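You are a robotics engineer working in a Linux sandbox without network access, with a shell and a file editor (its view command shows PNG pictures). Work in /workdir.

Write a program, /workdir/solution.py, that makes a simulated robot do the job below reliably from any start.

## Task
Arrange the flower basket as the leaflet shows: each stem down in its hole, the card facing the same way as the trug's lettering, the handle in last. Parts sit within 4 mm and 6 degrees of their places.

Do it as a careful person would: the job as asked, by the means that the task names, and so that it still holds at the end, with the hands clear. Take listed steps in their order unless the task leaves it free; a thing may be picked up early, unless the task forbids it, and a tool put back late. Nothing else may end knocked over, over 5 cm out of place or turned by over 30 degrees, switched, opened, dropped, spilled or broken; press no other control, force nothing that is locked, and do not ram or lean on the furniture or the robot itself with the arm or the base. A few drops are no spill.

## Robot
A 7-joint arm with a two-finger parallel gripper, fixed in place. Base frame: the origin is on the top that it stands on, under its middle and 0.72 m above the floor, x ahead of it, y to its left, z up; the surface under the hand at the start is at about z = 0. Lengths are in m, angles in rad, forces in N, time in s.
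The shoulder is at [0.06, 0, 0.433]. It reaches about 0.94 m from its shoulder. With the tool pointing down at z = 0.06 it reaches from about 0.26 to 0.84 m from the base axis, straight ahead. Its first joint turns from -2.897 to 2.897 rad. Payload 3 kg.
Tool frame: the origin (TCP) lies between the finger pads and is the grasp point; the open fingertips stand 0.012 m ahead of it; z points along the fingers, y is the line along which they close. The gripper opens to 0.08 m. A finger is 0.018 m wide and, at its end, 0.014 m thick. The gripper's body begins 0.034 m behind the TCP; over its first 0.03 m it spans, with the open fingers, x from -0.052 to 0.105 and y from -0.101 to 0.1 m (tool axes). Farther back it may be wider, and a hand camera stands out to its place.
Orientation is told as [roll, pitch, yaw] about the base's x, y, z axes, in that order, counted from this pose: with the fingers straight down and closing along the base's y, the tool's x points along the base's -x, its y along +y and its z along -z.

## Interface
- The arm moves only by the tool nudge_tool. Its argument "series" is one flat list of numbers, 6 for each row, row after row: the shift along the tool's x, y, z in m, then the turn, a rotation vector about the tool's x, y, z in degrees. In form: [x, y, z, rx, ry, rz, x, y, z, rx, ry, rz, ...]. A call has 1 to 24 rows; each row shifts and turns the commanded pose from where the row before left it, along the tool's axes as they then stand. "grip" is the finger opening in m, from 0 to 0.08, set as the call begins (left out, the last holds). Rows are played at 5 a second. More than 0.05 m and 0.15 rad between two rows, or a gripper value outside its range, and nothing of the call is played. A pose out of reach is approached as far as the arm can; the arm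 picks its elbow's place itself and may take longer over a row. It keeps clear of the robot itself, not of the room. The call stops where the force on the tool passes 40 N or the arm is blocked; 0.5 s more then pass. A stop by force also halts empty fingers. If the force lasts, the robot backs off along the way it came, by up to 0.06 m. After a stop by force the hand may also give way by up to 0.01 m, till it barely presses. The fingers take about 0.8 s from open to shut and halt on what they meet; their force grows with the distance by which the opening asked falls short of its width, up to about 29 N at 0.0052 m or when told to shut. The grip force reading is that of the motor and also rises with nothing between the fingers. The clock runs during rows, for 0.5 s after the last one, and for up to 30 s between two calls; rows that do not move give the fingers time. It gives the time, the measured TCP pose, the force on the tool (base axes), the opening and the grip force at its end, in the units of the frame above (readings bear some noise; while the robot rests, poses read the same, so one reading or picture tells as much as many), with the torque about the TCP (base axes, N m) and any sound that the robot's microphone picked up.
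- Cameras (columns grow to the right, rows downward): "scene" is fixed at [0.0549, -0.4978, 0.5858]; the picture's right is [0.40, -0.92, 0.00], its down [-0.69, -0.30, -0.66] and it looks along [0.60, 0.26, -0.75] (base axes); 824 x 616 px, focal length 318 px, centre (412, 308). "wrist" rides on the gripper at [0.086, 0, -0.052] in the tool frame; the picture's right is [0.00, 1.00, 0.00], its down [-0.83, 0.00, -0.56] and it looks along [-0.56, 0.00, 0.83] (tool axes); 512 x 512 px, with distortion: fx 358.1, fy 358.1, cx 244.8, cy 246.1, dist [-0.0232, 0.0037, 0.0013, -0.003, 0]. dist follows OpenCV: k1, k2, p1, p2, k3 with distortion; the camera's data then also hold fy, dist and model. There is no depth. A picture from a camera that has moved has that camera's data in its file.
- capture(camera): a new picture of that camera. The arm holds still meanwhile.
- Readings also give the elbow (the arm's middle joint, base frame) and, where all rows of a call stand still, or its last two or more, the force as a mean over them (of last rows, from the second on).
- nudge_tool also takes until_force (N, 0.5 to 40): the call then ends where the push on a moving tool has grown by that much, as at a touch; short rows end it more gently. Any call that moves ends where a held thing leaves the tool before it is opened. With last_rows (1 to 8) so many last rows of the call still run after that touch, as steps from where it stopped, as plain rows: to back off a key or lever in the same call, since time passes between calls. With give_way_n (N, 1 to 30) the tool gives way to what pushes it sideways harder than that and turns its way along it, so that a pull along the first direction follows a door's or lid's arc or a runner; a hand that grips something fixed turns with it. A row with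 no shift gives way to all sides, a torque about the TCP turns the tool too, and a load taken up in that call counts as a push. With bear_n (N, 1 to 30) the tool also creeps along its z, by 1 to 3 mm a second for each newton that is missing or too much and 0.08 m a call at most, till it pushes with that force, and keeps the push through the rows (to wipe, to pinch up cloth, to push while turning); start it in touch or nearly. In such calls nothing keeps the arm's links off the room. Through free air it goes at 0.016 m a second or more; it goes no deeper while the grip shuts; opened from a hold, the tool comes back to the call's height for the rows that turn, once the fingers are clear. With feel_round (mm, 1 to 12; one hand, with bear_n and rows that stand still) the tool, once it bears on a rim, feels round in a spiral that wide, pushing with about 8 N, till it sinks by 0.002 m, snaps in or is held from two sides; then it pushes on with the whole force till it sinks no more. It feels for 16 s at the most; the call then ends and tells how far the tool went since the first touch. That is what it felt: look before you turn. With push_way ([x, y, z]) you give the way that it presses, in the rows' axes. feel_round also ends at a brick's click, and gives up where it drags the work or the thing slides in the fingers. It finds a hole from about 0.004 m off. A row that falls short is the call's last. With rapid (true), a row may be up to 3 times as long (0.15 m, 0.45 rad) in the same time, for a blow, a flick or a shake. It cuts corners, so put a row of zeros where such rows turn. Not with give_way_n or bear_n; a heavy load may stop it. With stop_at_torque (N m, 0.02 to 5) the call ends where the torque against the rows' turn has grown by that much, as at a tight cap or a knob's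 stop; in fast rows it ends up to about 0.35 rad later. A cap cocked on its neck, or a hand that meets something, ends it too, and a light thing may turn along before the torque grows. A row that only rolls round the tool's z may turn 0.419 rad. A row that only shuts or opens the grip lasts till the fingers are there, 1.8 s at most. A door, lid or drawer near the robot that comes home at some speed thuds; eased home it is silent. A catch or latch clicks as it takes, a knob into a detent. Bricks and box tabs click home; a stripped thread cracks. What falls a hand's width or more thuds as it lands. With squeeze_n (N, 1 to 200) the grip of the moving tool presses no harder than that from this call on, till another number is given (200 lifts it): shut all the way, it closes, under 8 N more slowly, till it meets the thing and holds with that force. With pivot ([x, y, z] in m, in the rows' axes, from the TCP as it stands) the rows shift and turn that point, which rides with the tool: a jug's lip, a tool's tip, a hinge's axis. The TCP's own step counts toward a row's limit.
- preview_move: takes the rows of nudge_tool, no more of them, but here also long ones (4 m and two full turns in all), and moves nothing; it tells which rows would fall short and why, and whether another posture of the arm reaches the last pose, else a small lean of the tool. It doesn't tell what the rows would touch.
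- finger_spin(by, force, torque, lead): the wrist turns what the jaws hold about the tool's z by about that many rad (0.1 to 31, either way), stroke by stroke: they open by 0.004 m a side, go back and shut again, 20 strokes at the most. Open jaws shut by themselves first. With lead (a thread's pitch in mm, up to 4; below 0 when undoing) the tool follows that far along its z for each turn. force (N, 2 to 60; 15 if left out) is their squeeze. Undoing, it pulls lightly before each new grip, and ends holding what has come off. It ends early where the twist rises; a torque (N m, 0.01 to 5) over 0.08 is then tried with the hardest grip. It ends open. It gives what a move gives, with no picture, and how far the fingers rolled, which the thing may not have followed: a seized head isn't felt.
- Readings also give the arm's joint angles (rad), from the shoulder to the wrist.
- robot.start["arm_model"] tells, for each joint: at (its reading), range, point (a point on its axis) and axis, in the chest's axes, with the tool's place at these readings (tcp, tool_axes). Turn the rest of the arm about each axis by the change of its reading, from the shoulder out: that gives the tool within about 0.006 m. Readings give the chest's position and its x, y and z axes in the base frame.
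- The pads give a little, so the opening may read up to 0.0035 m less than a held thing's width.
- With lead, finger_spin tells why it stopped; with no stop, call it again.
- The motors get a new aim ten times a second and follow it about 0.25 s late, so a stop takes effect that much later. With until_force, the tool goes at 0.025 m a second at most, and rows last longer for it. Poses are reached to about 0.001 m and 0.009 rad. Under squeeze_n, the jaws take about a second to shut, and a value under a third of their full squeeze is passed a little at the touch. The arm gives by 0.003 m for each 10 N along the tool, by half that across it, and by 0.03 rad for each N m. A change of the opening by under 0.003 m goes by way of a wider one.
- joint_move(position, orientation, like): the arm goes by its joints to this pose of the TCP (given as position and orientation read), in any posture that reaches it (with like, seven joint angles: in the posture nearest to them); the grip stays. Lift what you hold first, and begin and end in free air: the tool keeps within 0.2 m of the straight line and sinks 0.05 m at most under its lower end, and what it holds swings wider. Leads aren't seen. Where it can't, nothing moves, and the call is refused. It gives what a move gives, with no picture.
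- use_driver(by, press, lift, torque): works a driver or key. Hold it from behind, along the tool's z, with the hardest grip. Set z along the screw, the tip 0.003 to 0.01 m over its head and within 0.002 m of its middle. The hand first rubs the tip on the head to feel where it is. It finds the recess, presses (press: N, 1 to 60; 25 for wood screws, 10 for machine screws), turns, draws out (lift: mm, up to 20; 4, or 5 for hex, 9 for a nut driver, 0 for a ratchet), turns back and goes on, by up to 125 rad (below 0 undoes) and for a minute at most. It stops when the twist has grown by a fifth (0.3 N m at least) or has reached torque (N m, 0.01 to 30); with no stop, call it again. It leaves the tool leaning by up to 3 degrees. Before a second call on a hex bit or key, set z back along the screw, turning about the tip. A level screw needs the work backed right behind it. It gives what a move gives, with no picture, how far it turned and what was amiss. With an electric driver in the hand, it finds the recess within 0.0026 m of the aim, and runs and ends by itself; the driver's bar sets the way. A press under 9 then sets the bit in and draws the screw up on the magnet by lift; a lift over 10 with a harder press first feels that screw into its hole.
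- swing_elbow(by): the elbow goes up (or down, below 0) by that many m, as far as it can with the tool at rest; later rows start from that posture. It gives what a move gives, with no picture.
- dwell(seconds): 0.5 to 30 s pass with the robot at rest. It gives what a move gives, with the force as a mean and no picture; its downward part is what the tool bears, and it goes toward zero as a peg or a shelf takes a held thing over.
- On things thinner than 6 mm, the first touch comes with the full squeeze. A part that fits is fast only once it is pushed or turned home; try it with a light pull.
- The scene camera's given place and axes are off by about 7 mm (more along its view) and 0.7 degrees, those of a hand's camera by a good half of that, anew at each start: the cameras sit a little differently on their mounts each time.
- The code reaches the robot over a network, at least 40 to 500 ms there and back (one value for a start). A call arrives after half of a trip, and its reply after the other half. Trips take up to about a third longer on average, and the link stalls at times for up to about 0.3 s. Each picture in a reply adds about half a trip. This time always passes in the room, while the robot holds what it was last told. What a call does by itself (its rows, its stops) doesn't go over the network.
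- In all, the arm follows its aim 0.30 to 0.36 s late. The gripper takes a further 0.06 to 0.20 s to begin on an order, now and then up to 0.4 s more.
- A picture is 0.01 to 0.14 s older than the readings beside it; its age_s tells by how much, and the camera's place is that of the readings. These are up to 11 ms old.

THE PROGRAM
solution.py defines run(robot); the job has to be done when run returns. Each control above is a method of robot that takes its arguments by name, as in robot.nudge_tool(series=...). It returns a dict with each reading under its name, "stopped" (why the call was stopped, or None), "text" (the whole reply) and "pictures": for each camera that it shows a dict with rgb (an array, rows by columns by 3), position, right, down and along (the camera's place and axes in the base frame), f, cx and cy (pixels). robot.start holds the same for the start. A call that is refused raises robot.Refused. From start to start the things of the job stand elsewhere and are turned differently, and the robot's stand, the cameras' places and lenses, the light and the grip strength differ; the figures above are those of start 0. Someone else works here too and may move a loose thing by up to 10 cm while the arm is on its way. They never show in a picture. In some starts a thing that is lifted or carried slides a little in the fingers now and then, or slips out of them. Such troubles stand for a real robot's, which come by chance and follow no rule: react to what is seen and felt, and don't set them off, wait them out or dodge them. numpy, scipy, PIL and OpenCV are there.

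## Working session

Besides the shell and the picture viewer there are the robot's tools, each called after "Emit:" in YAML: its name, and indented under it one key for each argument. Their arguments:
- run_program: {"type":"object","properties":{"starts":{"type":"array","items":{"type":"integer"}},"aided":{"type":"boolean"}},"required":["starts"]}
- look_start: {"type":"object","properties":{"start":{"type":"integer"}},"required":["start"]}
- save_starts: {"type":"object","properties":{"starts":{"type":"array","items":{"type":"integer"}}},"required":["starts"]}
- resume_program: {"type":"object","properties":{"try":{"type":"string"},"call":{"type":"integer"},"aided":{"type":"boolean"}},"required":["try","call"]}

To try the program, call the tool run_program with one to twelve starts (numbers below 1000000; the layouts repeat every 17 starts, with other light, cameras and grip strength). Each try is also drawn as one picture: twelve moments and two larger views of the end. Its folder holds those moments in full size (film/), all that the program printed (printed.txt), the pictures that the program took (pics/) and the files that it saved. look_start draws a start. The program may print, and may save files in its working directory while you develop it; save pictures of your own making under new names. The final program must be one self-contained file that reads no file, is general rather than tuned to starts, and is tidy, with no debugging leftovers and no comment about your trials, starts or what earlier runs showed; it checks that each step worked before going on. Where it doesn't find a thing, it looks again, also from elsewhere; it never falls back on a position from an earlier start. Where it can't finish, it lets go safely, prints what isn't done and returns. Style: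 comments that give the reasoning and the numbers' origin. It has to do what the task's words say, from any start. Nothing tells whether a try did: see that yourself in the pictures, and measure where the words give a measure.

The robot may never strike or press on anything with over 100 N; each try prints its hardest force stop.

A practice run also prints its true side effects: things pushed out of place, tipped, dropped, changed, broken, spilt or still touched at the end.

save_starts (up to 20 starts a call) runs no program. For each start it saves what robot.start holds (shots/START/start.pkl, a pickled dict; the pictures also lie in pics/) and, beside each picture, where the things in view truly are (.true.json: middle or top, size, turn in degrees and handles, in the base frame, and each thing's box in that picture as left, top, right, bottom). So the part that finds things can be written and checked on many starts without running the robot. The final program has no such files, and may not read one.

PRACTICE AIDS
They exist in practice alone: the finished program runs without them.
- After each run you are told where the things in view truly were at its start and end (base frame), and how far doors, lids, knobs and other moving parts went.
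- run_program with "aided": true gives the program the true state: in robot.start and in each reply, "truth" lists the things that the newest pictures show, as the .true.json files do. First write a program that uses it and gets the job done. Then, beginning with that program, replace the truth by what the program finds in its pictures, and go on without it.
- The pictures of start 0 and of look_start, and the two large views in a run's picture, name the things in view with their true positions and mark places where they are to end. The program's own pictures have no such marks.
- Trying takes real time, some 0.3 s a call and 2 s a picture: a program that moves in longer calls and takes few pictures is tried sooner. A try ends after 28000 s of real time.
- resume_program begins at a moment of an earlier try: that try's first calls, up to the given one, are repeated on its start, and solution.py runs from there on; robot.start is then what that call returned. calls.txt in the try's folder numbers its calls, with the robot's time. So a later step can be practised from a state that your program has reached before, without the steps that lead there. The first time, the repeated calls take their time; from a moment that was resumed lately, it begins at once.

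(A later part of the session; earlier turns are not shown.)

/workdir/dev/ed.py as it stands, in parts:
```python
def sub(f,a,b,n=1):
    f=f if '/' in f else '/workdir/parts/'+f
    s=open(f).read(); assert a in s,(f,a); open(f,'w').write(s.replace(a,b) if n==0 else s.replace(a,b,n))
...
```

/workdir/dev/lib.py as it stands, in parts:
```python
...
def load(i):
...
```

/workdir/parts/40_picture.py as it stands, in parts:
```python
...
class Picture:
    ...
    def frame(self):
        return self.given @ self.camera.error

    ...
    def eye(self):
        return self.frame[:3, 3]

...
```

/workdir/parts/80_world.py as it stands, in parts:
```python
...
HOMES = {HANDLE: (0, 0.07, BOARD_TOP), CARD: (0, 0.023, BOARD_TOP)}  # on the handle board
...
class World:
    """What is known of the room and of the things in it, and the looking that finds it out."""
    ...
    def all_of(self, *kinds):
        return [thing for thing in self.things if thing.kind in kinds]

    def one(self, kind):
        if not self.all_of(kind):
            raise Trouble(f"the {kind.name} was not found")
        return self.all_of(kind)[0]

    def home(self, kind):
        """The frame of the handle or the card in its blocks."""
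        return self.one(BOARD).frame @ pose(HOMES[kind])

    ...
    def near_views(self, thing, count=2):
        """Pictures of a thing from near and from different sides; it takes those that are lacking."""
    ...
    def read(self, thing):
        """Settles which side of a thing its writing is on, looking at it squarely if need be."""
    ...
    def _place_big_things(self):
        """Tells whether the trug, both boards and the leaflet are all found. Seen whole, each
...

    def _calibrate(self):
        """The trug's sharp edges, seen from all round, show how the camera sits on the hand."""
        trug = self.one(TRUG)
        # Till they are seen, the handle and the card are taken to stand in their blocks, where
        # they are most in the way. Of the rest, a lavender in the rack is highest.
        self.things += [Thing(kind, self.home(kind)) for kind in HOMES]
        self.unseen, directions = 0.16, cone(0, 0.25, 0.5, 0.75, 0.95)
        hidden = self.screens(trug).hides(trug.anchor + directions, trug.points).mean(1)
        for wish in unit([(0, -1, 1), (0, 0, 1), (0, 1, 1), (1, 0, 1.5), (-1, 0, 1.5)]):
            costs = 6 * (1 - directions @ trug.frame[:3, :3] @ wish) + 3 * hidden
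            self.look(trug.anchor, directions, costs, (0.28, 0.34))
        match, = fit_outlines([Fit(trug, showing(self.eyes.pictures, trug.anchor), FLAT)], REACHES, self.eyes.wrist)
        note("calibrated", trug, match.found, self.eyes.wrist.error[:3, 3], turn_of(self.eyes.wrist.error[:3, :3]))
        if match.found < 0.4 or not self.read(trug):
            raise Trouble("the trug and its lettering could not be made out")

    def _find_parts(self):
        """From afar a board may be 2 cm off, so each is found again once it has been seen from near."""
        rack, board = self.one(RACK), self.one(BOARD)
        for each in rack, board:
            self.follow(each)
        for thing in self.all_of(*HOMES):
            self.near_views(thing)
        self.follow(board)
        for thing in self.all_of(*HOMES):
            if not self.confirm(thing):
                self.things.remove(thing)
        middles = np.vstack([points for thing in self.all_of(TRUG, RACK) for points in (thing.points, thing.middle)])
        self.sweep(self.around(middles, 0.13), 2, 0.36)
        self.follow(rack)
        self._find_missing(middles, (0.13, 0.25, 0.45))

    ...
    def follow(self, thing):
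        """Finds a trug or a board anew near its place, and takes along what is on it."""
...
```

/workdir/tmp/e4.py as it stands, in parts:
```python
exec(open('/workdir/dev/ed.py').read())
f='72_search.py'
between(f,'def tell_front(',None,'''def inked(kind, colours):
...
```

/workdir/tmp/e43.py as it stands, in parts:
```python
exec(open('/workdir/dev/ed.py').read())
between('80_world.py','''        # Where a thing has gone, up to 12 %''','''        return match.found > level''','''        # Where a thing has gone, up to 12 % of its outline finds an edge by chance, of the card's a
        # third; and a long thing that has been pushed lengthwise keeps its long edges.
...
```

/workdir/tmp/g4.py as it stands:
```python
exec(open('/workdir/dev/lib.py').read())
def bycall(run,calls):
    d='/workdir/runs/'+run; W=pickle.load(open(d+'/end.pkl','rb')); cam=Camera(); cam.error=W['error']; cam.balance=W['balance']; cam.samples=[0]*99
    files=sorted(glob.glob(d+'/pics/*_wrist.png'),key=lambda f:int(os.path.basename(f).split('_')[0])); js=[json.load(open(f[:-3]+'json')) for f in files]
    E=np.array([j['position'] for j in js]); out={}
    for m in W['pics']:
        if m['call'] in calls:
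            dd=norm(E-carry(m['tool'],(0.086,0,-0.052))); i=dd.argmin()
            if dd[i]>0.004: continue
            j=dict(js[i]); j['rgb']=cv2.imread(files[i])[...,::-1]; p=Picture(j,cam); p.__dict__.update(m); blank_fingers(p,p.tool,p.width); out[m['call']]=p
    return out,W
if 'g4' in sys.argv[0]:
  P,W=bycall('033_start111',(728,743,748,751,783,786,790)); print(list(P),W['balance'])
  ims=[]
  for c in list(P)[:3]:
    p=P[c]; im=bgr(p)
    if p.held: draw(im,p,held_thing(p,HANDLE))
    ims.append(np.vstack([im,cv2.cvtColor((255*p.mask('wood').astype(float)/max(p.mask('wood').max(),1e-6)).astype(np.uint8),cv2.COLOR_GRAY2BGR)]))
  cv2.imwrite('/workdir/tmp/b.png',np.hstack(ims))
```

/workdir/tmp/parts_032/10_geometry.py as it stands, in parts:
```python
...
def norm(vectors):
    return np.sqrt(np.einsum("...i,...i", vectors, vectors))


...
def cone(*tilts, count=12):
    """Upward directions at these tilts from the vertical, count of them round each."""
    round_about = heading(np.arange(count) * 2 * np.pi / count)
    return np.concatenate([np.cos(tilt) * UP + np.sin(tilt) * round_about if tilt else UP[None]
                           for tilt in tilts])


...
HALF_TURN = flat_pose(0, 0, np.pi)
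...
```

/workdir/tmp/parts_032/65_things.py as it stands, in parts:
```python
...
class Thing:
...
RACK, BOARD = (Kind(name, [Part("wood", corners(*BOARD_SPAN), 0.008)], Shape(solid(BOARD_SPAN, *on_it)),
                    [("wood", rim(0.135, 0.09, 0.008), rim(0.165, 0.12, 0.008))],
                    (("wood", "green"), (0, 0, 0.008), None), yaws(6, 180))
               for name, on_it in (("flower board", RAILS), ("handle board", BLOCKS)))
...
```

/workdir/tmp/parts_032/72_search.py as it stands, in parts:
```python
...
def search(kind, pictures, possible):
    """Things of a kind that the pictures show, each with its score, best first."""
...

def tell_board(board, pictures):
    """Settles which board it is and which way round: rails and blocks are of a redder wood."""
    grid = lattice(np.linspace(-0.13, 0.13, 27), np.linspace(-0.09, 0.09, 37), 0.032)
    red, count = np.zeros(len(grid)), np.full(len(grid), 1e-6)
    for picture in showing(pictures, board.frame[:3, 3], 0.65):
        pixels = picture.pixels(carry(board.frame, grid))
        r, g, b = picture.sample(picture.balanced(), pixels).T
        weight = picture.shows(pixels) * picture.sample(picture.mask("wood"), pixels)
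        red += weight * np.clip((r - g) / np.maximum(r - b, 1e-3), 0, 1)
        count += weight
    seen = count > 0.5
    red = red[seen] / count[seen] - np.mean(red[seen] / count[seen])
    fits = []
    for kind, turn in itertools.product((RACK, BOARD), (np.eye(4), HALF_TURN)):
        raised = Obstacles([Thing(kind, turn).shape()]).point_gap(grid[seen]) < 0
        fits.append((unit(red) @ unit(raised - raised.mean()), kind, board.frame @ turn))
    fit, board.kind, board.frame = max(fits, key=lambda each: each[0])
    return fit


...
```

```bash
cd /workdir; cat parts/90_hand.py; cat parts/60_look.py
```

```text
# ---------------------------------------------------------------------------------------------
# The hand: picking up, setting in and laying down.
# ---------------------------------------------------------------------------------------------

TOUCH = 4  # N: well over the force reading's noise of 1 N, and harmless to foam and wire


class Feeler:
    """Works out where a hole is from the heights at which a tip lands round it: on the chamfer it
    lands the deeper the nearer it is. Offsets are along and across the way in which a held thing
    can slide between the pads; the camera measures that way to 2.5 mm, the other to 1 mm."""

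    STEP = 0.0004

    def __init__(self, slot):
        self.slot = slot
        self.x, self.y, self.z = np.meshgrid(*(np.arange(-count, count + 1) * self.STEP for count in (25, 12, 15)),
                                             indexing="ij")
        self.odds = (1 + ((self.x / 0.0025) ** 2 + (self.y / 0.001) ** 2 + (self.z / 0.002) ** 2) / 4) ** -3

    def best(self):
        """The offset at which the tip is most likely to go in."""
        odds = ndimage.gaussian_filter(self.odds.sum(2), 0.6 * self.slot.play / self.STEP, mode="constant")
        at = np.unravel_index(odds.argmax(), odds.shape)
        return np.array([self.x[at][0], self.y[at][0]])

    def landed(self, offset, depth):
        off = np.hypot(self.x - offset[0], self.y - offset[1])
        misfit = (np.maximum(self.slot.chamfer - off, 0) + self.z - depth) / 0.0005
        self.odds *= (0.03 + ramp(off, self.slot.play, 0.001)) * (1 + misfit ** 2 / 4) ** -2.5


class Hand:
    """Handles one thing at a time, and raises a Mishap where a step is not as it should be."""

    def __init__(self, arm, eyes, world):
        self.arm, self.eyes, self.world = arm, eyes, world
        self.hold = self.grasp = None  # grasp: the tool's pose in the held thing's frame
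        self.gripped = 0.0             # the width that the fingers read when they took it
        self.doubted = np.zeros(6)     # the two ends of the last thing that seemed to have moved
        self.shown = []                # where the held thing has been gauged

    def _carry(self, thing, grasp):
        self.world.held, self.grasp = thing, grasp
        own = inverse(grasp) if thing else None
        self.arm.load = Thing(thing.kind, own).balls(np.eye(4)) if thing else NO_BALLS
        self.eyes.held = [carry(own, part.points) for part in thing.kind.parts] if thing else []

    def keep(self):
        """Makes sure that the held thing is still between the fingers."""
        if self.world.held and "left the tool" in (self.arm.stopped or ""):
            self.arm.grip(0)  # from a gentle squeeze they would be slow to show it
        if self.world.held and self.arm.width < 0.3 * self.gripped:
            name = self.world.held.kind.name
            self._carry(None, None)
            raise Mishap(f"the {name} slipped out", self.arm.tool[:3, 3])

    def _go(self, joints, stops):
        """Goes to the first of some stops, if need be by way of a higher place; tells whether it could."""
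        arm, obstacles = self.arm, self.world.obstacles()
        for _ in range(2):
            arrived = arm.go(joints, stops, obstacles, 6)
            self.keep()
            if arrived:
                return True
            arm.withdraw(obstacles, 0.2)
            self.keep()
        return False

    # -- Picking up ----------------------------------------------------------------------------

    def _check(self, thing):
        """Makes sure that a thing has not been moved. One picture may mislead, so it is overruled
        if a search has since found the thing at the same place again."""
        ends = np.append(thing.frame[:3, 3], thing.anchor)
        if not self.world.stays(thing, [self.eyes.snap()]) and norm(ends - self.doubted) > 0.005:
            self.doubted = ends
            self.world.things.remove(thing)
            raise Mishap(f"the {thing.kind.name} is no longer where it was", thing.anchor)

    def pick(self, thing, hold, move):
        arm, world, name = self.arm, self.world, thing.kind.name
        arm.withdraw(world.obstacles())
        arm.grip(hold.opening)
        if not self._go(move.joints, move.stops):
            raise Mishap(f"the arm found no way to the {name}")
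        planned = thing.frame
        self._check(thing)
        before, at, after = thing.frame @ inverse(planned) @ np.array(move.stops)
        self.eyes.pictures.clear()
        if arm.line(before, shifted(at, 0.2 * (before - at)[:3, 3]), step=0.005, rest=0, until_force=TOUCH):
            arm.line(at, step=0.0025, until_force=TOUCH)
        if drawn(thing, at).any() and not arm.stopped:
            arm.grip(min(hold.opening, 0.07))  # a loose fit on the brick's slanting section
            at = shifted(at, drawn(thing, at))
            arm.line(at, step=0.004, until_force=2 * TOUCH)
        reached = gap_between(at, arm.tool)[0] < 0.004
        if reached and lies_flat(thing):
            arm.bear(TOUCH / 2)
        off = inverse(at) @ arm.tool
        note("reached", thing, np.round(1000 * off[:3, 3], 1))
        # The pads give by up to 3.5 mm, and a chenille head squeezes to under half its width. A
        # brick or a card that is taken askew may stay so.
        widest = hold.width + (0.01 if hold.rough and thing.kind not in FLOWERS else 0.003)
        if not reached or not 0.2 * hold.width < arm.grip(0, hold.squeeze) < widest:
            note("no grip", arm.width)
            arm.grip(hold.opening)
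            arm.line(before, step=0.01)
            world.things.remove(thing)
            raise Mishap(f"the fingers did not get the {name}", thing.anchor)
        note("gripped", arm.width, hold.width)
        world.things.remove(thing)
        self.hold, self.gripped, self.shown = hold, arm.width, []
        self._carry(thing, hold.tool @ pose(off[:3, 3] * (1, 0, 1)))  # the fingers centre it
        free = arm.line(shifted(arm.aim, (after - at)[:3, 3]), step=0.004, until_force=3 * TOUCH)
        self.keep()
        if not free and (arm.stopped or thing.upright):
            arm.line(at, step=0.004, until_force=TOUCH)
            self.let_go(thing.frame)
            raise Mishap(f"the {name} did not come free", thing.anchor)
        if hold.squeeze < FULL and thing.kind not in FLOWERS:
            arm.grip(0)
        arm.withdraw(world.obstacles())
        self.keep()

    def _gauge(self, grasp):
        """Takes a picture, and measures in it how the held thing sits, near a grasp; tells whether
        that is sure."""
        arm, picture = self.arm, self.eyes.shoot()
        thing = Thing(self.world.held.kind, arm.tool @ inverse(grasp))
        middles, halves, _ = hand_boxes(arm.width, body=False)
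        fingers = Obstacles([Shape(list(zip(arm.tool @ pose(middles), halves)))])
        gauge = {BRICK: gauge_brick, CARD: gauge_rigid, HANDLE: gauge_rigid}.get(thing.kind, gauge_flower)
        pivot = pose(self.hold.point, grasp[:3, :3])
        frame, sure = gauge(thing, pivot, picture, fingers)
        note("gauge", thing, Thing(thing.kind, frame), np.round(1000 * (change := inverse(thing.frame @ pivot) @ frame @ pivot)[:3, 3], 1), np.round(np.degrees(turn_of(change[:3, :3])), 1), arm.width)
        self._carry(self.world.held, inverse(frame) @ arm.tool)
        self.eyes.keep(picture)
        return sure

    # -- Setting down --------------------------------------------------------------------------

    def let_go(self, frame):
        """Opens the fingers just enough, and draws them back; the thing is then taken to be at frame."""
        arm, thing = self.arm, self.world.held
        arm.grip(self.hold.width + RELEASE)
        self._carry(None, None)
        arm.line(backed(arm.aim, 0.04), step=0.008, until_force=2 * TOUCH)
        thing.frame = frame
        self.world.things.append(thing)
        self.eyes.pictures.clear()

    def _plan(self, goals, costs):
        move = best_setting(self.arm, self.world.held.kind, goals, costs, self.grasp, self.hold.width,
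                            self.world.obstacles())
        if move is None:
            raise Mishap(f"there is no room to set the {self.world.held.kind.name} down as it is held")
        return move

    def _showplaces(self, move):
        """Yields postures and poses in which to gauge the held thing: close to where it is to go,
        with none of the other things behind its tip and, if that can be, with the trug in view.
        No two are close together, so that each has another background."""
        arm, hover, kind = self.arm, move.stops[0], self.world.held.kind
        obstacles, screens = self.world.obstacles(), self.world.screens()
        offsets = np.concatenate([length * cone(0, 0.6, 1.1, 1.4, count=8) for length in (0.04, 0.08, 0.13, 0.2)])
        tools = shifted(hover, offsets)
        gaps = np.minimum(obstacles.hand_gap(tools, hand_boxes(arm.width)), obstacles.load_gap(tools, arm.load))
        costs = np.where(gaps > 0.008, 4 * norm(offsets) + 20 * np.maximum(0.03 - gaps, 0), np.inf)
        # Of the handle's tips the camera sees the one that is away from it.
        probes = lattice(-LEG_X * np.sign(self.grasp[0, 0]) * (kind is HANDLE), 0, np.linspace(-0.02, 0.035, 10))
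        trug, runs = carry(self.world.one(TRUG).frame, TRUG.marks[0][1]), np.geomspace(0.01, 0.8, 34)[:, None]
        for index in np.flatnonzero(np.isfinite(costs)):
            points, eye = carry(tools[index] @ inverse(self.grasp), probes), carry(tools[index], self.eyes.mount[:3, 3])
            behind = screens.point_gap(points + runs[..., None] * unit(points - eye)) < 0.003 + 0.05 * runs
            costs[index] += 3 * behind.any(0).mean() * (kind is not BRICK) \
                - (2 if kind is BRICK else 0.5) * self.eyes.in_view(tools[index], trug)
        for tool in tools[cheapest(costs)[:40]]:
            if all(norm(tool[:3, 3] - place) > 0.05 for place in self.shown):
                joints = arm.follows(move.joints, [hover, tool], obstacles)
                if joints is not None and arm.chain.strain(joints) < arm.chain.strain(move.joints) + 0.5:
                    self.shown.append(tool[:3, 3])
                    yield joints, tool

    def _show(self, move):
        """Gauges the held thing, and tells whether the gauge is sure. If its tip seems to have moved
        by more than the squeeze explains, a picture from elsewhere has to show the same."""
        arm, believed = self.arm, self.grasp
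        grasps, blind = [believed], self.world.held.kind in STEMS and unseen_tip(self.hold)
        for joints, tool in itertools.islice(self._showplaces(move), 1 if blind else 3):
            onward = arm.follows(joints, [tool, *move.stops], self.world.obstacles()) is not None
            self._go(joints, [tool] + move.stops * onward)
            self.eyes.pictures.clear()
            if self._gauge(believed):
                if min(gap_between(inverse(self.grasp), inverse(each))[0] for each in grasps) < 0.006:
                    return True
                grasps.append(self.grasp)
        if len(grasps) > 1:
            self._carry(self.world.held, grasps[-1])
        return False

    def set_in(self, basket, slot):
        """Brings the held thing over a slot, feels it in, and lets go. If the basket seems to have
        moved, or the thing does not go in, it takes a closer look and tries again."""
        for attempt in range(3):
            if attempt:
                self.world.review(basket.goal(slot)[:3, 3])
                self.keep()
            sure = self._show(self._plan(*basket.goals(slot)))
            move = self._plan(*basket.goals(slot))
            if not self._go(move.joints, move.stops):
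                continue
            own = inverse(basket.goal(slot)) @ move.stops[1] @ inverse(self.grasp)
            self.eyes.snap()
            ready = basket.stays(self.eyes.pictures) or attempt
            if ready and self._feel_in(slot, basket.goal(slot) @ own, own[2, 3], sure):
                if slot.kind is HANDLE:  # with its legs at opposite walls of their holes it cannot sag to a side
                    self.arm.line(turned(basket.goal(slot)[:3, 3], UP, 0.015) @ self.arm.aim, step=0.001)
                return self.let_go(basket.goal(slot) @ shifted(own, -own[2, 3] * UP))
        raise Mishap(f"the {slot.kind.name} did not go into its place")

    def _feel_in(self, slot, goal, short, sure):
        """Lowers the held thing to a goal that is short of home; tells whether it went in. Where
        it lands on the rim, it is lifted and tried where the hole is then likeliest. A tip that
        the camera is not sure of may miss the brick altogether, so it must touch the hole's bottom."""
        arm, feeler, tip = self.arm, Feeler(slot), inverse(self.grasp)[:3, 3]
        along, mouth = across(arm.tool[:3, 1])[0], goal[:3, 3] + (slot.depth - short) * UP
        axes = np.array([along, np.cross(UP, along), -UP])
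        clear, probing = 0.005, not sure and short < 0.001
        for _ in range(6):
            above = shifted(goal @ self.grasp, feeler.best() @ axes[:2] + (slot.depth - short + clear) * UP)
            if arm.line(above, step=0.005, until_force=slot.push):
                arm.trim(above, tip)
                note("above", Thing(slot.kind, arm.tool @ inverse(self.grasp)))
                # Slowly past the chamfer, faster down the hole and, to probe, slowly onto its bottom.
                stages = (clear + 0.006, 0.001, 0), (slot.depth - short - 0.006, 0.002, 1), (0.007, 0.001, 1)
                for way, step, rest in stages[:2 + probing]:
                    if not arm.shift(-way * UP, step=step, rest=rest, until_force=slot.push):
                        break
            self.keep()
            *offset, depth = axes @ (carry(arm.tool, tip) - mouth)
            note("felt", Thing(slot.kind, arm.tool @ inverse(self.grasp)), np.round(1000 * np.array(offset), 1), "depth", 1000 * depth, "of", slot.depth - short, probing, bool(arm.stopped))
            # The height in the fingers is good to about 3 mm. A stem that misses the brick may land
            # on the trug's rim, 8 mm short of a hole's depth.
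            if depth > slot.depth - short - (0.005 if slot.kind in STEMS else 0.008) and (arm.stopped or not probing):
                return True
            # A stem that binds halfway drops home once it is let go; pulled, it would lift the brick.
            if slot.kind in STEMS and sure and depth > 0.012:
                return True
            if not -0.008 < depth < 0.009:
                break  # it is not on a chamfer: it has turned in the fingers, or something is in the way
            feeler.landed(offset, depth)
            clear = max(0.003, 0.003 - depth)
            arm.shift((clear + depth) * UP, step=0.005, rest=0)
        arm.shift(max(mouth[2] + 0.02 - carry(arm.tool, tip)[2], 0.005) * UP, step=0.005)
        return False

    def put_down(self, goals, costs):
        """Sets the held thing on the table at the best of some goals, and finds how it came to rest."""
        arm, world, thing = self.arm, self.world, self.world.held
        move = self._plan(goals, costs)
        if not self._go(move.joints, move.stops):
            raise Mishap(f"the arm found no way to put the {thing.kind.name} down")
        if arm.line(shifted(move.stops[1], 0.008 * UP), step=0.005, until_force=TOUCH):
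            arm.line(move.stops[1], step=0.001, until_force=TOUCH)
        self.keep()
        self.let_go(move.stops[1] @ inverse(self.grasp))
        if not world.confirm(thing):
            world.things.remove(thing)
            raise Mishap(f"the {thing.kind.name} is not where it was put", thing.anchor)


# ---------------------------------------------------------------------------------------------
# Looking: bringing the hand's camera to where it sees a place.
# ---------------------------------------------------------------------------------------------


class Eyes:
    """Takes pictures, and keeps those of the hand's camera."""

    def __init__(self, robot, arm):
        self.robot, self.arm, self.pictures = robot, arm, []
        self.wrist, self.scene = Camera(), Camera()
        self.held = []  # the convex parts of what the hand holds, in the tool's axes
        self.first = Picture(robot.start["pictures"]["wrist"], self.wrist)
        self.mount = inverse(arm.tool) @ self.first.given

    def in_view(self, tool, points):
        """The share of some points that the hand's camera would have in view at a pose."""
        moved = carry(self.first.given @ inverse(tool @ self.mount), points)
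        return self.first.shows(self.first.pixels(moved)).mean()

    def overview(self):
        return Picture(self.robot.capture(camera="scene")["pictures"]["scene"], self.scene)

    def shoot(self):
        return Picture(self.robot.capture(camera="wrist")["pictures"]["wrist"], self.wrist)

    def keep(self, picture):
        """Keeps the picture just taken as one of the table: the fingers and what they hold are left out."""
        middles, halves, _ = hand_boxes(self.arm.width, body=False)
        for points in [*map(corners, middles - halves, middles + halves), *self.held]:
            picture.blank(carry(self.arm.tool, points))
        self.pictures.append(picture)
        return picture

    def snap(self):
        return self.keep(self.shoot())

    def look(self, target, directions, costs, distances, obstacles, height):
        """A picture of target from one of the directions, each with its cost, and from one of the
        distances, the first being best; None if the arm gets to none of them."""
        eyes = target + np.multiply.outer(distances, directions).reshape(-1, 3)
        cost = np.add.outer(0.25 * np.arange(len(distances)), costs).ravel()
        along = unit(target - eyes)
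        right = unit(np.cross(along, (0.6, 0.8, 0.01)))
        axes = np.stack([right, np.cross(along, right), along], -1)
        rolls = spin(np.arange(12)[:, None] * np.pi / 6 * UP)
        tools = (pose(eyes[:, None], axes[:, None] @ rolls) @ inverse(self.mount)).reshape(-1, 4, 4)
        # Poses with the fingers pointing down are the easiest on the arm's wrist.
        cost = np.repeat(cost, len(rolls)) + 0.5 * (1 + tools[:, 2, 2]) \
            + 0.05 * gap_between(self.arm.aim, tools)[1]
        return self.snap() if self.arm.go_to_any(tools, cost, obstacles, height) else None
```

```bash
cd /workdir; grep -nE "big|follow|calibrated|force|STOP|stopped" runs/034_start119/printed.txt | head -30 | cut -c1-260; grep -n "def _read" -A22 parts/30_arm.py; cat tmp/h1.py | head -50; tail -30 tmp/h2.py 2>/dev/null; ls -t tmp/*.py | head
```

```text
139:    def _read(self, reply):
140-        rotation = Rotation.from_euler("xyz", reply["orientation"]).as_matrix() @ TOOL_DOWN
141-        self.tool = pose(reply["position"], rotation)
142-        self.joints = np.array(reply["joint angles"])
143-        self.width, self.stopped = reply["grip_width"], reply["stopped"]
144-
145-    # -- Calls ---------------------------------------------------------------------------------
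146-
147-    def _rows(self, way):
148-        steps = inverse(np.concatenate([self.aim[None], way[:-1]])) @ way
149-        return np.column_stack([steps[:, :3, 3], np.degrees(turn_of(steps[:, :3, :3]))]).round(6).ravel().tolist()
150-
151-    def _play(self, way, rest=1, **options):
152-        """Plays close poses as rows, then rests; tells whether the tool got there unhindered."""
153-        way = np.concatenate([way, np.repeat(way[-1:], rest, 0)])
154-        for first in range(0, len(way), 24):
155-            part = way[first:first + 24]
156-            self._read(self.robot.nudge_tool(series=self._rows(part), **options))
157-            length, angle = gap_between(part[-1], self.tool)
158-            if self.stopped or length > 0.006 or angle > 0.04:
159-                note("fell short", length, angle, self.joints) if not self.stopped else 0
160-                self.aim = self.tool
161-                return False
import sys; runs=sys.argv[1:]; sys.argv[0]='x'
exec(open('/workdir/tmp/g4.py').read())
import re
def patch(p,th):
    hull=np.zeros(p.clear.shape,np.uint8); low,high,r=th.kind.drum
    pts=carry(th.frame,lathe((1000*low,1000*r),(1000*high,1000*r)))
    cv2.fillConvexPoly(hull,cv2.convexHull(p.pixels(pts).round().astype(np.int32)),1)
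    return (cv2.dilate(hull,disc(20))>0)&(p.mask(th.kind.anchor[0][0])>127)&(p.clear>0)
for run in runs:
    L=open('/workdir/runs/%s/log.txt'%run).read().split('\n'); hold=None; G=[]
    for l in L:
        if ' PLAN ' in l: hold=l.split()[-2]
        m=re.match(r'\[(\d+)\|.* gauge <([a-z ]+) \[',l)
        if m and m[2] in ('lavender','daisy','sunflower','red rose','pink rose'): G.append((int(m[1]),m[2],hold))
    W=pickle.load(open('/workdir/runs/%s/end.pkl'%run,'rb')); calls=[m['call'] for m in W['pics']]
    G=[(c,calls[calls.index(c)+1],k,h) for c,k,h in G if h[0]=='-' or h[0]=='0']
    P,_=bycall(run,{c for g in G for c in g[:2]})
    for a,b,k,h in G:
        if a in P and b in P and P[b].held:
            A,B=[patch(P[c],Thing(KINDS[k],P[c].tool@inverse(P[a].tool)@held_thing(P[a],KINDS[k]).frame)) for c in (a,b)]
            d=np.array(ndimage.center_of_mass(A))-ndimage.center_of_mass(B)
            print(run[-3:],a,k[:3],h.split('/z')[0],'%.2f'%((A&B).sum()/max((A|B).sum(),1)),'%.1f'%d[0],end=' | ')
import sys; runs=sys.argv[1:]; sys.argv[0]='x'
exec(open('/workdir/tmp/g4.py').read())
import re
for run in runs:
    L=open('/workdir/runs/%s/log.txt'%run).read()
    if 'calibrated' not in L: continue
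    c0=int(re.findall(r'\[(\d+)\|[^\n]* big <',L)[-1]); c1=int(re.search(r'\[(\d+)\|[^\n]* calibrated',L)[1]); c2=int(re.findall(r'\[(\d+)\|[^\n]* follow <handle b',L)[1])
    P,W=bycall(run,set(range(c2+1))); W0=pickle.load(open('/workdir/runs/%s/world.pkl'%run,'rb')); B=[f for n,f in W0['things'] if n=='handle board'][0]
    out=[]
    for c in (c0,c1,c2):
        pics=[p for k,p in P.items() if k<=c]; b=Thing(BOARD,B); f=tell_board(b,pics)
        sc=score(HANDLE,np.array([B,B@HALF_TURN])@pose(HOMES[HANDLE]),pics)
        out.append('%s%.2f h%.2f/%.2f'%('R' if b.kind is RACK else '+' if b.frame[:3,0]@B[:3,0]>0 else '-',f,*sc))
    print(run[-3:],*out,sep='  ')
tmp/h2.py
tmp/h1.py
tmp/g9.py
tmp/g8.py
tmp/g7.py
tmp/g6.py
tmp/g5.py
tmp/e43.py
tmp/g4.py
tmp/g3.py
```

```bash
cd /workdir; cat parts/82_basket.py; sed -n 1,200p parts/85_plan.py
```

```text
# ---------------------------------------------------------------------------------------------
# The basket: the leaflet's steps, and whether they are done.
# ---------------------------------------------------------------------------------------------

# A part's place in the trug's frame; how deep it sits there; how far off the middle it still
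# goes in, and how far off it still lands on the chamfer; and the push (N) that tells a landing.
Slot = namedtuple("Slot", "name kind place depth play chamfer push")
STEMS = (CARD, *FLOWERS)


def hole(kind, column, row):
    name = f"{kind.name} in hole {column + 3} of the {'back' if row > 0 else 'front'} row"
    place = (column * HOLE_PITCH, row * HOLE_ROW, TRUG_FLOOR + BRICK_TOP - HOLE_DEPTH)
    # A soft head gives way in the fingers, so that its stem slides in from farther off.
    return Slot(name, kind, place, HOLE_DEPTH, 0.0012 if kind is CARD else 0.0025, 0.0042, 5)


# The leaflet: the brick; red, pink, card, pink, red in front; lavender, daisy, sunflower, daisy,
# lavender behind; the handle. Within a row, what is lower or more hemmed in goes first.
STEPS = (Slot("brick in the trug", BRICK, (0, 0, TRUG_FLOOR), 0.038, 0.0016, 0.0028, 5),
         hole(CARD, 0, -1), hole(PINK_ROSE, -1, -1), hole(PINK_ROSE, 1, -1),
         hole(RED_ROSE, -2, -1), hole(RED_ROSE, 2, -1),
         hole(DAISY, -1, 1), hole(DAISY, 1, 1), hole(SUNFLOWER, 0, 1),
         hole(LAVENDER, -2, 1), hole(LAVENDER, 2, 1),
         Slot("handle in the trug", HANDLE, (0, 0, HANDLE_SEAT), 0.028, 0.0012, 0.004, 6))
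# Where the card and the handle can be stood up to be taken anew.
IN_BLOCK = {kind: Slot(f"{kind.name} in its block", kind, place, HOLE_DEPTH, 0.0012, 0.004, 5)
            for kind, place in HOMES.items()}
STANDS = {CARD: [STEPS[1]._replace(name="card in its hole, facing any way"), IN_BLOCK[CARD]],
          HANDLE: [IN_BLOCK[HANDLE]]}


class Basket:
    def __init__(self, world):
        self.world = world

    def goal(self, slot):
        """A part's frame when it is home. The brick has some play, so its holes go by itself."""
        if slot in IN_BLOCK.values():
            return self.world.home(slot.kind)
        trug = self.world.one(TRUG).frame
        brick = self.filling(STEPS[0]) if slot.kind in STEMS else None
        if not brick:
            return trug @ pose(slot.place)
        frame = brick.frame if brick.frame[:3, 0] @ trug[:3, 0] > 0 else brick.frame @ HALF_TURN
        return pose(carry(frame, slot.place - TRUG_FLOOR * UP), trug[:3, :3])

    def goals(self, slot):
        """Frames at which the fingers may let go of a part, and their costs. A stem that is 10 mm
        into its hole drops home by itself, which leaves the hand more room; the card could turn."""
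        goal = self.goal(slot)
        frames = goal @ pose(rotation=yaws(15)) if slot in STANDS[CARD] else twins(slot.kind, goal)
        shorts = {0: 0, 0.007: 0.15, 0.014: 0.4} if slot.kind in FLOWERS or slot in STANDS[CARD] else {0: 0}
        return (np.concatenate([shifted(frames, short * UP) for short in shorts]),
                np.repeat(list(shorts.values()), len(frames)))

    def filling(self, slot):
        """The thing that is home in a slot, or None. The task allows 4 mm and 6 degrees. A flower
        is judged by its head: in its hole it leans by 4 degrees at most, or 10 mm."""
        goal = self.goal(slot)
        for thing in self.world.all_of(slot.kind):
            if slot.kind in FLOWERS:
                home = thing.upright and norm((thing.anchor - Thing(slot.kind, goal).anchor) * (0.5, 0.5, 1)) < 0.006
            else:
                length, angle = gap_between(thing.frame, twins(slot.kind, goal))
                home = length[0] < 0.004 and angle.min() < np.radians(5.5)
            if home:
                return thing
        return None

    def undone(self):
        return [slot for slot in STEPS if not self.filling(slot)]

    def loose(self, *kinds):
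        home = [self.filling(slot) for slot in STEPS]
        return [thing for thing in self.world.all_of(*kinds) if thing not in home]

    def to_come(self, before=None):
        """The shapes of the parts that are still to be set in, up to a slot."""
        return [Thing(slot.kind, self.goal(slot)).shape()
                for slot in itertools.takewhile(lambda slot: slot is not before, self.undone())]

    def stays(self, pictures):
        """Whether the trug and its brick are where they were; small changes are taken up."""
        world = self.world
        return all(world.stays(thing, pictures) for thing in (world.one(TRUG), self.filling(STEPS[0])) if thing)

    def _measure_turn(self, card):
        """Whatever brushes the card turns it in its hole. Several views tell that to about 1 degree."""
        views, screens = showing(self.world.eyes.pictures, card.anchor, NEAR)[:5], self.world.screens(card)
        guesses = [Thing(CARD, card.frame @ pose(rotation=spin(turn * UP))) for turn in (0, -0.5, 0.5, -1, 1)]
        fits = [fit_outlines([Fit(guess, views, IN_SOCKET, screens=screens)], REACHES[2:])[0].found - 0.1 * (index > 0)
                for index, guess in enumerate(guesses)]
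        note("card turn", guesses[np.argmax(fits)], len(views), *fits)
        if len(views) > 1 and max(fits) > 0.35:
            card.frame = guesses[np.argmax(fits)].frame

    def inspect(self, *things):
        """Looks at parts that have been set in, and measures those that have a way to face."""
        world, place = self.world, self.world.one(TRUG).anchor
        all_views = [world.near_views(thing, 1 if thing.kind in FLOWERS else 2) for thing in things]
        if not self.stays(showing(world.eyes.pictures, place)[:4]):
            raise Mishap("the trug is no longer where it was", place)
        for thing, views in zip(things, all_views):
            if thing.kind is CARD:
                self._measure_turn(thing)
            if not world.stays(thing, views):
                world.things.remove(thing)
                raise Mishap(f"the {thing.kind.name} is not in its place", thing.anchor)
            if thing.kind is CARD and len(things) == 1:  # later the flowers hide its print
                tell_front(thing, views, world.screens(thing))


# ---------------------------------------------------------------------------------------------
# Holds: the ways in which the fingers can take each kind of thing.
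# ---------------------------------------------------------------------------------------------

# In the thing's frame: the tool, and the point that is gripped. Then the width between the shut
# fingers, the opening to come with, and a cost for how much less sure this hold is than the
# best. A rough hold serves only to move a thing aside. Last, the squeeze to take it with.
Hold = namedtuple("Hold", "tool point width opening cost rough squeeze", defaults=(FULL,))


def backed(tools, by):
    return tools @ pose((0, 0, -by))


def hold_at(point, width, opening, cost, lean=0, roll=0, turn=0, depth=0.0, rough=False):
    """A hold on a point that lies depth ahead of the TCP. From above and closing along y, the
    tool is turned about z, rolled about x and then leans about its own y (degrees); a positive
    lean lowers the camera. The pads end 12 mm ahead of the TCP, so depth costs more and more."""
    turn, roll, lean = np.radians((turn, roll, lean))
    rotation = spin(turn * UP) @ spin((roll, 0, 0)) @ spin((0, -lean, 0)) @ TOOL_DOWN
    return Hold(backed(pose(point, rotation), depth), np.array(point, float), width, opening,
                cost + 8000 * depth ** 2, rough)


def flower_holds(kind, stems, tips):
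    """Across the head; across the stem at some heights, and roughly at some near the tip; and,
    where the hand only fits along the stem, on the head's rim with the last 12 mm of the fingers."""
    low, high, radius = kind.drum
    head, holds = (0, 0, (low + high) / 2), []
    depths = (0, 0.004, 0.008) + {LAVENDER: (0.011,), DAISY: (0.016,), SUNFLOWER: (0.016,)}.get(kind, ())
    for lean, side in itertools.product((0, 20, 35, 45, 55, 65, 75, 90, 105, 120, 135), (1, -1)):
        holds += [hold_at(head, 2 * radius, 2 * radius + spare, 0.004 * lean + 35 * (0.016 - spare),
                          side * lean, depth=depth, rough=lean > 90 or depth > 0.012)
                  for depth in depths for spare in (0.016, 0.008)]
        holds += [hold_at((0, 0, z), 2 * STEM, opening, 0.2 + 0.004 * lean + 35 * (0.02 - opening),
                          side * lean, depth=depth, rough=lean > 105 or z in tips)
                  for z in (stems + tips) * (lean > 50) for depth in (0.003, 0.008) for opening in (0.02, 0.012)]
    # A hard squeeze would pop a rim out. On a rose's small one the fingers meet the calyx too.
    low, cost = (low - 0.008, 2.6) if kind in ROSES else (low, 1.6)
    return holds + [hold_at((0, 0, (low + high) / 2), high - low, high - low + spare,
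                            cost - 8000 * radius ** 2 + 35 * (0.016 - spare),
                            roll=roll, depth=radius, rough=True)._replace(squeeze=2 * GENTLE)
                    for roll in (90, -90) for spare in (0.016, 0.008) if kind is not LAVENDER]


def brick_holds():
    """Across its top edge, as the trug's sides come up to 20 mm under that; roughly, farther down."""
    return [hold_at((x, 0, z), 0.054, opening, 12 * abs(x) + 0.01 * abs(lean) + 30 * (OPEN - opening),
                    lean, depth=depth, rough=z < 0.05)
            for x in (0, -0.025, 0.025, -0.05, 0.05, -0.07, 0.07)
            for z, depth in ((0.054, 0), (0.054, 0.007), (0.046, 0))
            for lean in (0, -12, 12, -24, 24, -36, 36, -50, 50) for opening in (OPEN, 0.066)]


def card_holds():
    """By its edges or by its faces; roughly, where it stands on its head, by the end of its pick."""
    holds = [hold_at((0, -0.0013, 0.066), width, width + 0.018, cost + 0.004 * abs(lean), side * lean,
                     turn=turn + half, depth=depth)
             for width, turn, cost in ((0.04, 90, 0), (0.0026, 0, 0.3)) for half in (0, 180)
             for lean in (0, 9, 16, 25, 35, 45, 60, 75) for side in (1, -1) for depth in (0, 0.006, 0.011)]
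    return holds + [hold_at((0, 0, 0.014), 2 * STEM, 0.02, 1, side * lean, turn=turn, depth=depth, rough=True)
                    for turn in (90, 270) for lean in (95, 115, 135) for side in (1, -1) for depth in (0.003, 0.009)]


def handle_holds():
    """On its wrap, which has eight flats: between two of them it would turn in the fingers. From
    45 degrees to one side the camera sees the far leg's tip, which tells best how it hangs.
    Roughly, it may be taken by a leg."""
    holds = [hold_at((0, 0, BAR_Z), 2 * WRAP, 0.04, cost + extra, lean, roll, depth=depth)
             for roll, cost in ((-45, 0), (45, 0), (0, 1.2), (-90, 0.7), (90, 0.7)) for depth in (0, 0.004, 0.008)
             for lean, extra in ((0, 0), (-15, 0.25), (-33, 0.5), (15, 1.5))]
    return holds + [hold_at((x, 0, z), 2 * CANE, 0.03, 0.5 + 10 * (0.125 - z) + 0.01 * abs(lean - 90), side * lean,
                            turn=turn, depth=depth, rough=True)
                    for x in (-LEG_X, LEG_X) for z in (0.125, 0.09) for turn in (90, 270)
                    for lean in (90, 70, 110) for side in (1, -1) for depth in (0.005, 0.009)]


def self_clear(kind, holds):
    """The holds in which only the pads touch the thing."""
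    itself = Obstacles([kind.shape])
    return [hold for hold in holds if itself.hand_gap(hold.tool[None], hand_boxes(hold.opening), 0.001) > -0.001]


HOLDS = {kind: self_clear(kind, holds) for kind, holds in {
    **{rose: flower_holds(rose, (0.034,), (0.014,)) for rose in ROSES},
    DAISY: flower_holds(DAISY, (0.05, 0.072), (0.03,)),
    SUNFLOWER: flower_holds(SUNFLOWER, (0.07, 0.1), (0.04,)), LAVENDER: flower_holds(LAVENDER, (0.07,), ()),
    BRICK: brick_holds(), CARD: card_holds(), HANDLE: handle_holds()}.items()}
# A card that lies flat is too thin to aim at: the fingers stop over its edges and feel for the table.
OVER_FLAT_CARD = [hold_at((0, -0.0013, 0.061), 0.04, 0.056, -6000 * depth ** 2, side * lean, turn=turn, depth=depth)
                  for turn in (90, 270) for lean in (90, 96, 83, 75) for side in (1, -1) for depth in (0.014, 0.017)]
# Roughly, they may also take it between its top and its bottom edge, beside the pick.
OVER_FLAT_CARD += [hold_at((x, -0.0013, 0.06), 0.0285, 0.045, 0.5 - 6000 * depth ** 2, lean, roll, turn, depth, True)
                   for x in (-0.015, 0.015) for lean in (0, -8, 8) for roll in (-90, 90) for turn in (0, 180)
                   for depth in (0.014, 0.017)]


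def lies_flat(thing):
    return thing.kind is CARD and abs(thing.frame[2, 1]) > 0.95


def laid_flat(card):
    """The frame of a card that lies flat; pictures tell its slant badly. Face up, it rests on its
    top edge and on the end of its pick, 0.1 rad aslant."""
    slant = -np.pi / 2 - 0.1 if card.frame[2, 1] < 0 else np.pi / 2
    return pose(card.anchor, spin(yaw_of(card.frame) * UP) @ spin((slant, 0, 0))) @ inverse(pose(CARD.anchor[1]))


def unseen_tip(hold):
    """A cost for holds in which the camera cannot check the tip that is to find a hole: it sees
    from 0 to 69 degrees off the tool's z, and the head hides what lies behind it."""
    eye = carry(hold.tool, (0.086, 0, -0.052))
    x, _, z = -eye @ hold.tool[:3, :3]
    return 0.7 * (not 0.03 < np.arctan2(-x, z) < 1.15 or norm(eye[:2]) < 0.25 * eye[2])


# ---------------------------------------------------------------------------------------------
# Planning: choosing a hold with which a thing can be both picked up and set where it is to go.
# ---------------------------------------------------------------------------------------------

# The tool's poses before, at and after a pick or a setting down, and the posture at the first.
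Move = namedtuple("Move", "cost joints stops")
BACK_OFF, HOVER, RELEASE = 0.06, 0.052, 0.009
ROOMY = 0.005  # a gap that costs nothing


def twins(kind, frame):
    """The frames that stand for the same pose of a thing. A flower's begin with y level."""
    if kind in FLOWERS:
        level, third = across(frame[:3, 2])
        return pose(frame[:3, 3], np.column_stack([-third, level, frame[:3, 2]]) @ yaws(15))
    return frame @ pose(rotation=yaws(360 if kind is CARD else 180))


def narrowest(ways, openings, obstacles, least=0.0):
    """The hand's narrowest gap along each of some ways, up to ROOMY. Once it is under least, the
    rest of a way is left out."""
    gaps, openings = np.full(len(ways[0]), ROOMY), np.broadcast_to(openings, len(ways[0]))
    for opening, way in itertools.product(np.unique(openings), ways):
        left = (gaps > least) & (openings == opening)
        if left.any():
            gaps[left] = np.minimum(gaps[left], obstacles.hand_gap(way[left], hand_boxes(opening), ROOMY))
    return gaps


def tightness(gaps):
    return np.where(gaps > 0, 100 * (ROOMY - gaps), np.inf)


def workable(tools, least=0.0):
    """A quick first test: the shut hand is over the table, the fingers point no more than 20
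    degrees upward, and the wrist, 0.21 m behind them, is within the arm's 0.8 m."""
    middles, halves, room = hand_boxes(0.01)
    lowest = tools[:, 2, :3] @ middles.T - np.abs(tools[:, 2, :3]) @ halves.T - room
    return (tools[:, 2, 3] + lowest.min(1) > least) & (tools[:, 2, 2] < 0.35) \
        & (norm(carry(tools, (0, 0, -0.21)) - (0.06, 0, 0.433)) < 0.795)


def moves(arm, tools, costs, stops_of, obstacles, most):
    """Yields the index and the Move of poses that the arm can work at, the cheaper ones first.
    For an index, stops_of gives the stops with the arm as it is on coming and on going, or None."""
    order = cheapest(costs)[:most]
    for first in range(0, len(order), 40):
        batch = order[first:first + 40]
        joints, strain = arm.reachable(tools[batch], obstacles, effort=0.02)
        for best in cheapest(costs[batch] + strain)[:20]:
            stops, coming, going = stops_of(batch[best])
            if stops is None:
                continue
            before = arm.follows(joints[best], stops[1::-1], obstacles)
            after = None if before is None else arm.follows(before, stops, obstacles)
            if after is not None and any(coming.exits(before, stops[0], obstacles)) \
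                    and any(going.exits(after, stops[2], obstacles)):
                yield batch[best], Move(costs[batch[best]] + strain[best], before, stops)


def turned(point, axis, angles):
    """The motions that turn things about a line."""
    return pose(point, spin(np.multiply.outer(angles, axis))) @ pose(-point)


def grips(thing, rough):
    """Pairs of a hold and the tool's pose for it on a thing where it is, with or without the rough
    ones. Fingers may also come askew, by up to 45 degrees and with a wider opening, at the card's
    faces or, roughly, at a flower that lies. They swing a thin thing into line as they shut. By
    its edges they may tip the card over the 4 degrees of play in its hole, for 2 cm more reach,
    and the brick by up to 30 degrees, which takes the hand's body past the handle or a wall."""
    found, is_flower = [], thing.kind in FLOWERS
    frames = twins(thing.kind, laid_flat(thing) if lies_flat(thing) else thing.frame)
    for hold in OVER_FLAT_CARD if lies_flat(thing) else HOLDS[thing.kind]:
        if hold.rough and not rough:
            continue
        point, thin = carry(thing.frame, hold.point), hold.width < 0.015
        askew = rough and not thing.upright and hold.opening - hold.width < 0.01 if is_flower \
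            else thing.kind is CARD and thin
        steps = 2 * askew
        if lies_flat(thing):  # the more the hand leans, the less of the pads reaches down to it
            hold, steps = hold._replace(cost=hold.cost + 6 * norm((frames[0] @ hold.tool)[:2, 2])), 3 * rough
```

```bash
cd /workdir; cp -r parts tmp/parts_034; grep -nE " big <| follow <|calibrated|STOP|stopped" runs/034_start119/log.txt | head -14 | cut -c1-300
cat > tmp/e44.py <<'EOF'
exec(open('/workdir/dev/ed.py').read())
sub('72_search.py','def tell_board(board, pictures):','def tell_board(board, pictures, kinds=(RACK, BOARD)):')
sub('72_search.py','itertools.product((RACK, BOARD), (np.eye(4), HALF_TURN))','itertools.product(kinds, (np.eye(4), HALF_TURN))')
sub('80_world.py','''    def _calibrate(self):
''','''    def _place_board(self):
        """From afar the handle's board may be 3 cm off, and then seem turned round. Till they are
        seen, the handle and the card are taken to stand in their blocks, where they are most in the way."""
        self.things = [thing for thing in self.things if thing.kind not in HOMES]
        self.follow(self.one(BOARD))
        tell_board(self.one(BOARD), self.eyes.pictures, [BOARD])
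        self.things += [Thing(kind, self.home(kind)) for kind in HOMES]

    def _calibrate(self):
''')
sub('80_world.py','''        # Till they are seen, the handle and the card are taken to stand in their blocks, where
        # they are most in the way. Of the rest, a lavender in the rack is highest.
        self.things += [Thing(kind, self.home(kind)) for kind in HOMES]
        self.unseen, directions = 0.16, cone(0, 0.25, 0.5, 0.75, 0.95)
''','''        self._place_board()
        self.unseen, directions = 0.16, cone(0, 0.25, 0.5, 0.75, 0.95)  # a lavender in the rack is that high
''')
sub('80_world.py','''        """From afar a board may be 2 cm off, so each is found again once it has been seen from near."""
        rack, board = self.one(RACK), self.one(BOARD)
        for each in rack, board:
            self.follow(each)
        for thing in self.all_of(*HOMES):
            self.near_views(thing)
        self.follow(board)
''','''        """Finds the basket's parts, and each board again once it has been seen from near."""
        rack = self.one(RACK)
        self.follow(rack)
        self._place_board()
        for thing in self.all_of(*HOMES):
            self.near_views(thing)
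        self._place_board()
''')
EOF
python3 tmp/e44.py; cat dev/lib.py | head -40; cat dev/mk.sh
```

```text
16:[48|82|7] big <trug [ 0.235 -0.429  0.025] z[0. 0. 1.]> 0.93 0.611
17:[48|82|7] big <flower board [ 0.303 -0.149  0.017] z[0. 0. 1.]> <flower board [ 0.283 -0.687  0.017] z[-0.  0.  1.]> 0.847 0.639 0.593 0.422
18:[48|82|8] big <leaflet [ 0.566 -0.344  0.133] z[0. 0. 1.]> 0.849
27:[65|110|10] calibrated <trug [ 0.237 -0.425  0.025] z[0. 0. 1.]> 0.985 [ 0.0028 -0.0029  0.0023] [-0.0048  0.0058  0.0015]
29:[65|110|11] follow <flower board [ 0.303 -0.149  0.017] z[0. 0. 1.]> <flower board [ 0.307 -0.144  0.017] z[0. 0. 1.]> <flower board [ 0.307 -0.144  0.017] z[0. 0. 1.]> 0.82 0.823
30:[65|110|11] follow <handle board [ 0.283 -0.687  0.018] z[-0.  0.  1.]> <handle board [ 0.286 -0.686  0.018] z[-0.  0.  1.]> <handle board [ 0.257 -0.711  0.018] z[-0. -0.  1.]> <handle board [ 0.357 -0.631  0.018] z[-0.  0.  1.]> 0.0841 0.763 0.263
36:[78|133|12]   stopped nudge_tool stopped in row 4: the force on the tool passed its limit at 49 N (the readings are from af [-0.5, 2.1, 3.9]
42:[82|136|12]   stopped nudge_tool stopped in row 2: the force on the tool passed its limit at 48 N (the readings are from af [-0.6, 1.7, 5.7]
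47:[88|144|14] follow <handle board [ 0.257 -0.711  0.018] z[-0. -0.  1.]> <handle board [ 0.255 -0.707  0.018] z[0. 0. 1.]> <handle board [ 0.255 -0.707  0.018] z[0. 0. 1.]> <handle board [ 0.208 -0.565  0.018] z[0. 0. 1.]> 0.553 0.555 0.256
63:[113|181|18] follow <flower board [ 0.307 -0.144  0.017] z[0. 0. 1.]> <flower board [ 0.307 -0.144  0.017] z[-0.  0.  1.]> <flower board [ 0.307 -0.144  0.017] z[-0.  0.  1.]> 0.761 0.761
194:[250|404|55] follow <handle board [ 0.255 -0.707  0.018] z[0. 0. 1.]> <handle board [ 0.257 -0.709  0.018] z[0. 0. 1.]> <handle board [ 0.396 -0.614  0.018] z[0. 0. 1.]> 0.0203 0.721
import glob,pickle,json,sys,os,time
sys.path.insert(0,'/workdir/dev')
from mont import mont
for f in sorted(glob.glob('/workdir/parts/*.py')): exec(compile(open(f).read(),f,'exec'))
np.set_printoptions(suppress=True,linewidth=200,precision=4)
def blank_fingers(picture, tool, width):
    for middle, half, _ in zip(*hand_boxes(width, body=False)): picture.blank(carry(tool, corners(middle - half, middle + half)))
def start_of(i): return pickle.load(open(f'/workdir/shots/{i}/start.pkl','rb'))
DATA={int(d.split('start')[1].split('/')[0]):d for d in sorted(glob.glob('/workdir/runs/00[89]_start*/data.pkl'))}
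def load(i):
    S=pickle.load(open(DATA[i],'rb')); w=Camera(); pics=[]; T=[]
    for s in S:
        s['data']['rgb']=cv2.imdecode(s['data']['rgb'],1)
        if s['cam']=='wrist':
            p=Picture(s['data'],w); p.tool=s['tool']; p.width=s['width']; p.tag=s['tag']; p.joints=s['joints']; blank_fingers(p,p.tool,p.width); pics.append(p)
        for t in s['truth']:
            if not any(t['name']==u['name'] and norm(np.subtract(t['centre'],u['centre']))<0.004 for u in T): T.append(t)
    return pics,T
def tframe(T,name):
    t=[t for t in T if name in t['name']][0]; return flat_pose(*t['centre'][:2],np.radians(t['yaw']),t['foot_top_z'][0])
def bgr(p): return np.ascontiguousarray(p.rgb[...,::-1])
def crop(im,c,r,z=1):
    M=np.array([[z,0,r*z-c[0]*z],[0,z,r*z-c[1]*z]],float); return cv2.warpAffine(im,M,(int(2*r*z),int(2*r*z)),flags=cv2.INTER_CUBIC)
def cload(i):
    pics,T=load(i); pics[0].camera.error=pickle.load(open('/workdir/dev/cal.pkl','rb'))[i]; return pics,T
def rect(p,frame,u,v,xr,yr,res,grid=0.01,gain=1.0):
    """plane through frame's origin spanned by local axes u,v"""
    X,Y=np.meshgrid(np.arange(xr[0],xr[1],res),np.arange(yr[1],yr[0],-res))
    P=carry(frame,X[...,None]*np.array(u,float)+Y[...,None]*np.array(v,float))
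    im=cv2.remap(bgr(p),p.pixels(P).astype(np.float32),None,cv2.INTER_CUBIC)
    im=np.clip(im*gain,0,255).astype(np.uint8)
    if grid:
        for x in np.arange(np.ceil(xr[0]/grid),xr[1]/grid):
            c=int(round((x*grid-xr[0])/res)); cv2.line(im,(c,0),(c,5),(0,255,255))
            if x%2==0: cv2.putText(im,'%d'%round(x*grid*1000),(c-10,15),0,0.3,(0,255,255))
            for y in np.arange(np.ceil(yr[0]/grid),yr[1]/grid):
                r=int(round((yr[1]-y*grid)/res)); im[min(r,im.shape[0]-1),min(c,im.shape[1]-1)]=(0,255,255)
        for y in np.arange(np.ceil(yr[0]/grid),yr[1]/grid):
            r=int(round((yr[1]-y*grid)/res)); cv2.line(im,(0,r),(5,r),(0,255,255))
            if y%2==0: cv2.putText(im,'%d'%round(y*grid*1000),(6,r+3),0,0.3,(0,255,255))
#!/bin/bash
# usage: mk.sh [extra files]  -> solution.py from parts + extras
cd /workdir; cat parts/*.py "$@" > solution.py; python3 -c "import ast;ast.parse(open('solution.py').read())" && wc -l solution.py
```

```bash
cd /workdir; export OMP_NUM_THREADS=1; cat > tmp/h3.py <<'EOF'
import sys; runs=sys.argv[1:]; sys.argv[0]='x'
exec(open('/workdir/tmp/g4.py').read())
import re,types
for run in runs:
    L=open('/workdir/runs/%s/log.txt'%run).read()
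    c0=int(re.findall(r'\[(\d+)\|[^\n]* big <',L)[-1]); c1=int(re.search(r'\[(\d+)\|[^\n]* calibrated',L)[1])
    P,W=bycall(run,set(range(c1+1))); W0=pickle.load(open('/workdir/runs/%s/world.pkl'%run,'rb')); B=[f for n,f in W0['things'] if n=='handle board'][0]
    cam=list(P.values())[0].camera; err=cam.error.copy(); cam.error=np.eye(4)
    eyes=types.SimpleNamespace(pictures=[p for k,p in P.items() if k<=c0]); w=World(None,eyes); w.look=lambda *a:None
    w._place_big_things(); out=[]
    def rep(): b=w.one(BOARD); out.append('%s %.0fmm'%('+' if b.frame[:3,0]@B[:3,0]>0 else '-',1000*norm(b.frame[:3,3]-B[:3,3])))
    rep(); w._place_board(); rep(); cam.error=err; eyes.pictures=list(P.values()); w._place_board(); rep()
    print(run,out,len(w.things),flush=True)
EOF
(python3 -W ignore tmp/h3.py 034_start119 034_start114 034_start115 034_start116 034_start117 034_start120 & python3 -W ignore tmp/h3.py 034_start121 034_start122 034_start123 034_start124 034_start125 034_start126; wait)
```

```text
034_start119 ['+ 34mm', '- 11mm', '- 5mm'] 6
034_start121 ['+ 6mm', '+ 6mm', '+ 0mm'] 6
034_start114 ['+ 4mm', '+ 4mm', '+ 0mm'] 6
034_start122 ['+ 2mm', '+ 2mm', '+ 0mm'] 6
034_start115 ['+ 4mm', '+ 4mm', '+ 0mm'] 6
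034_start123 ['+ 4mm', '+ 4mm', '+ 0mm'] 6
034_start116 ['+ 8mm', '+ 8mm', '+ 0mm'] 6
034_start124 ['+ 1mm', '+ 1mm', '+ 1mm'] 6
034_start117 ['+ 6mm', '+ 6mm', '+ 0mm'] 6
034_start125 ['+ 4mm', '+ 5mm', '+ 1mm'] 6
034_start120 ['+ 3mm', '+ 3mm', '+ 0mm'] 6
034_start126 ['+ 2mm', '+ 3mm', '+ 1mm'] 6
```

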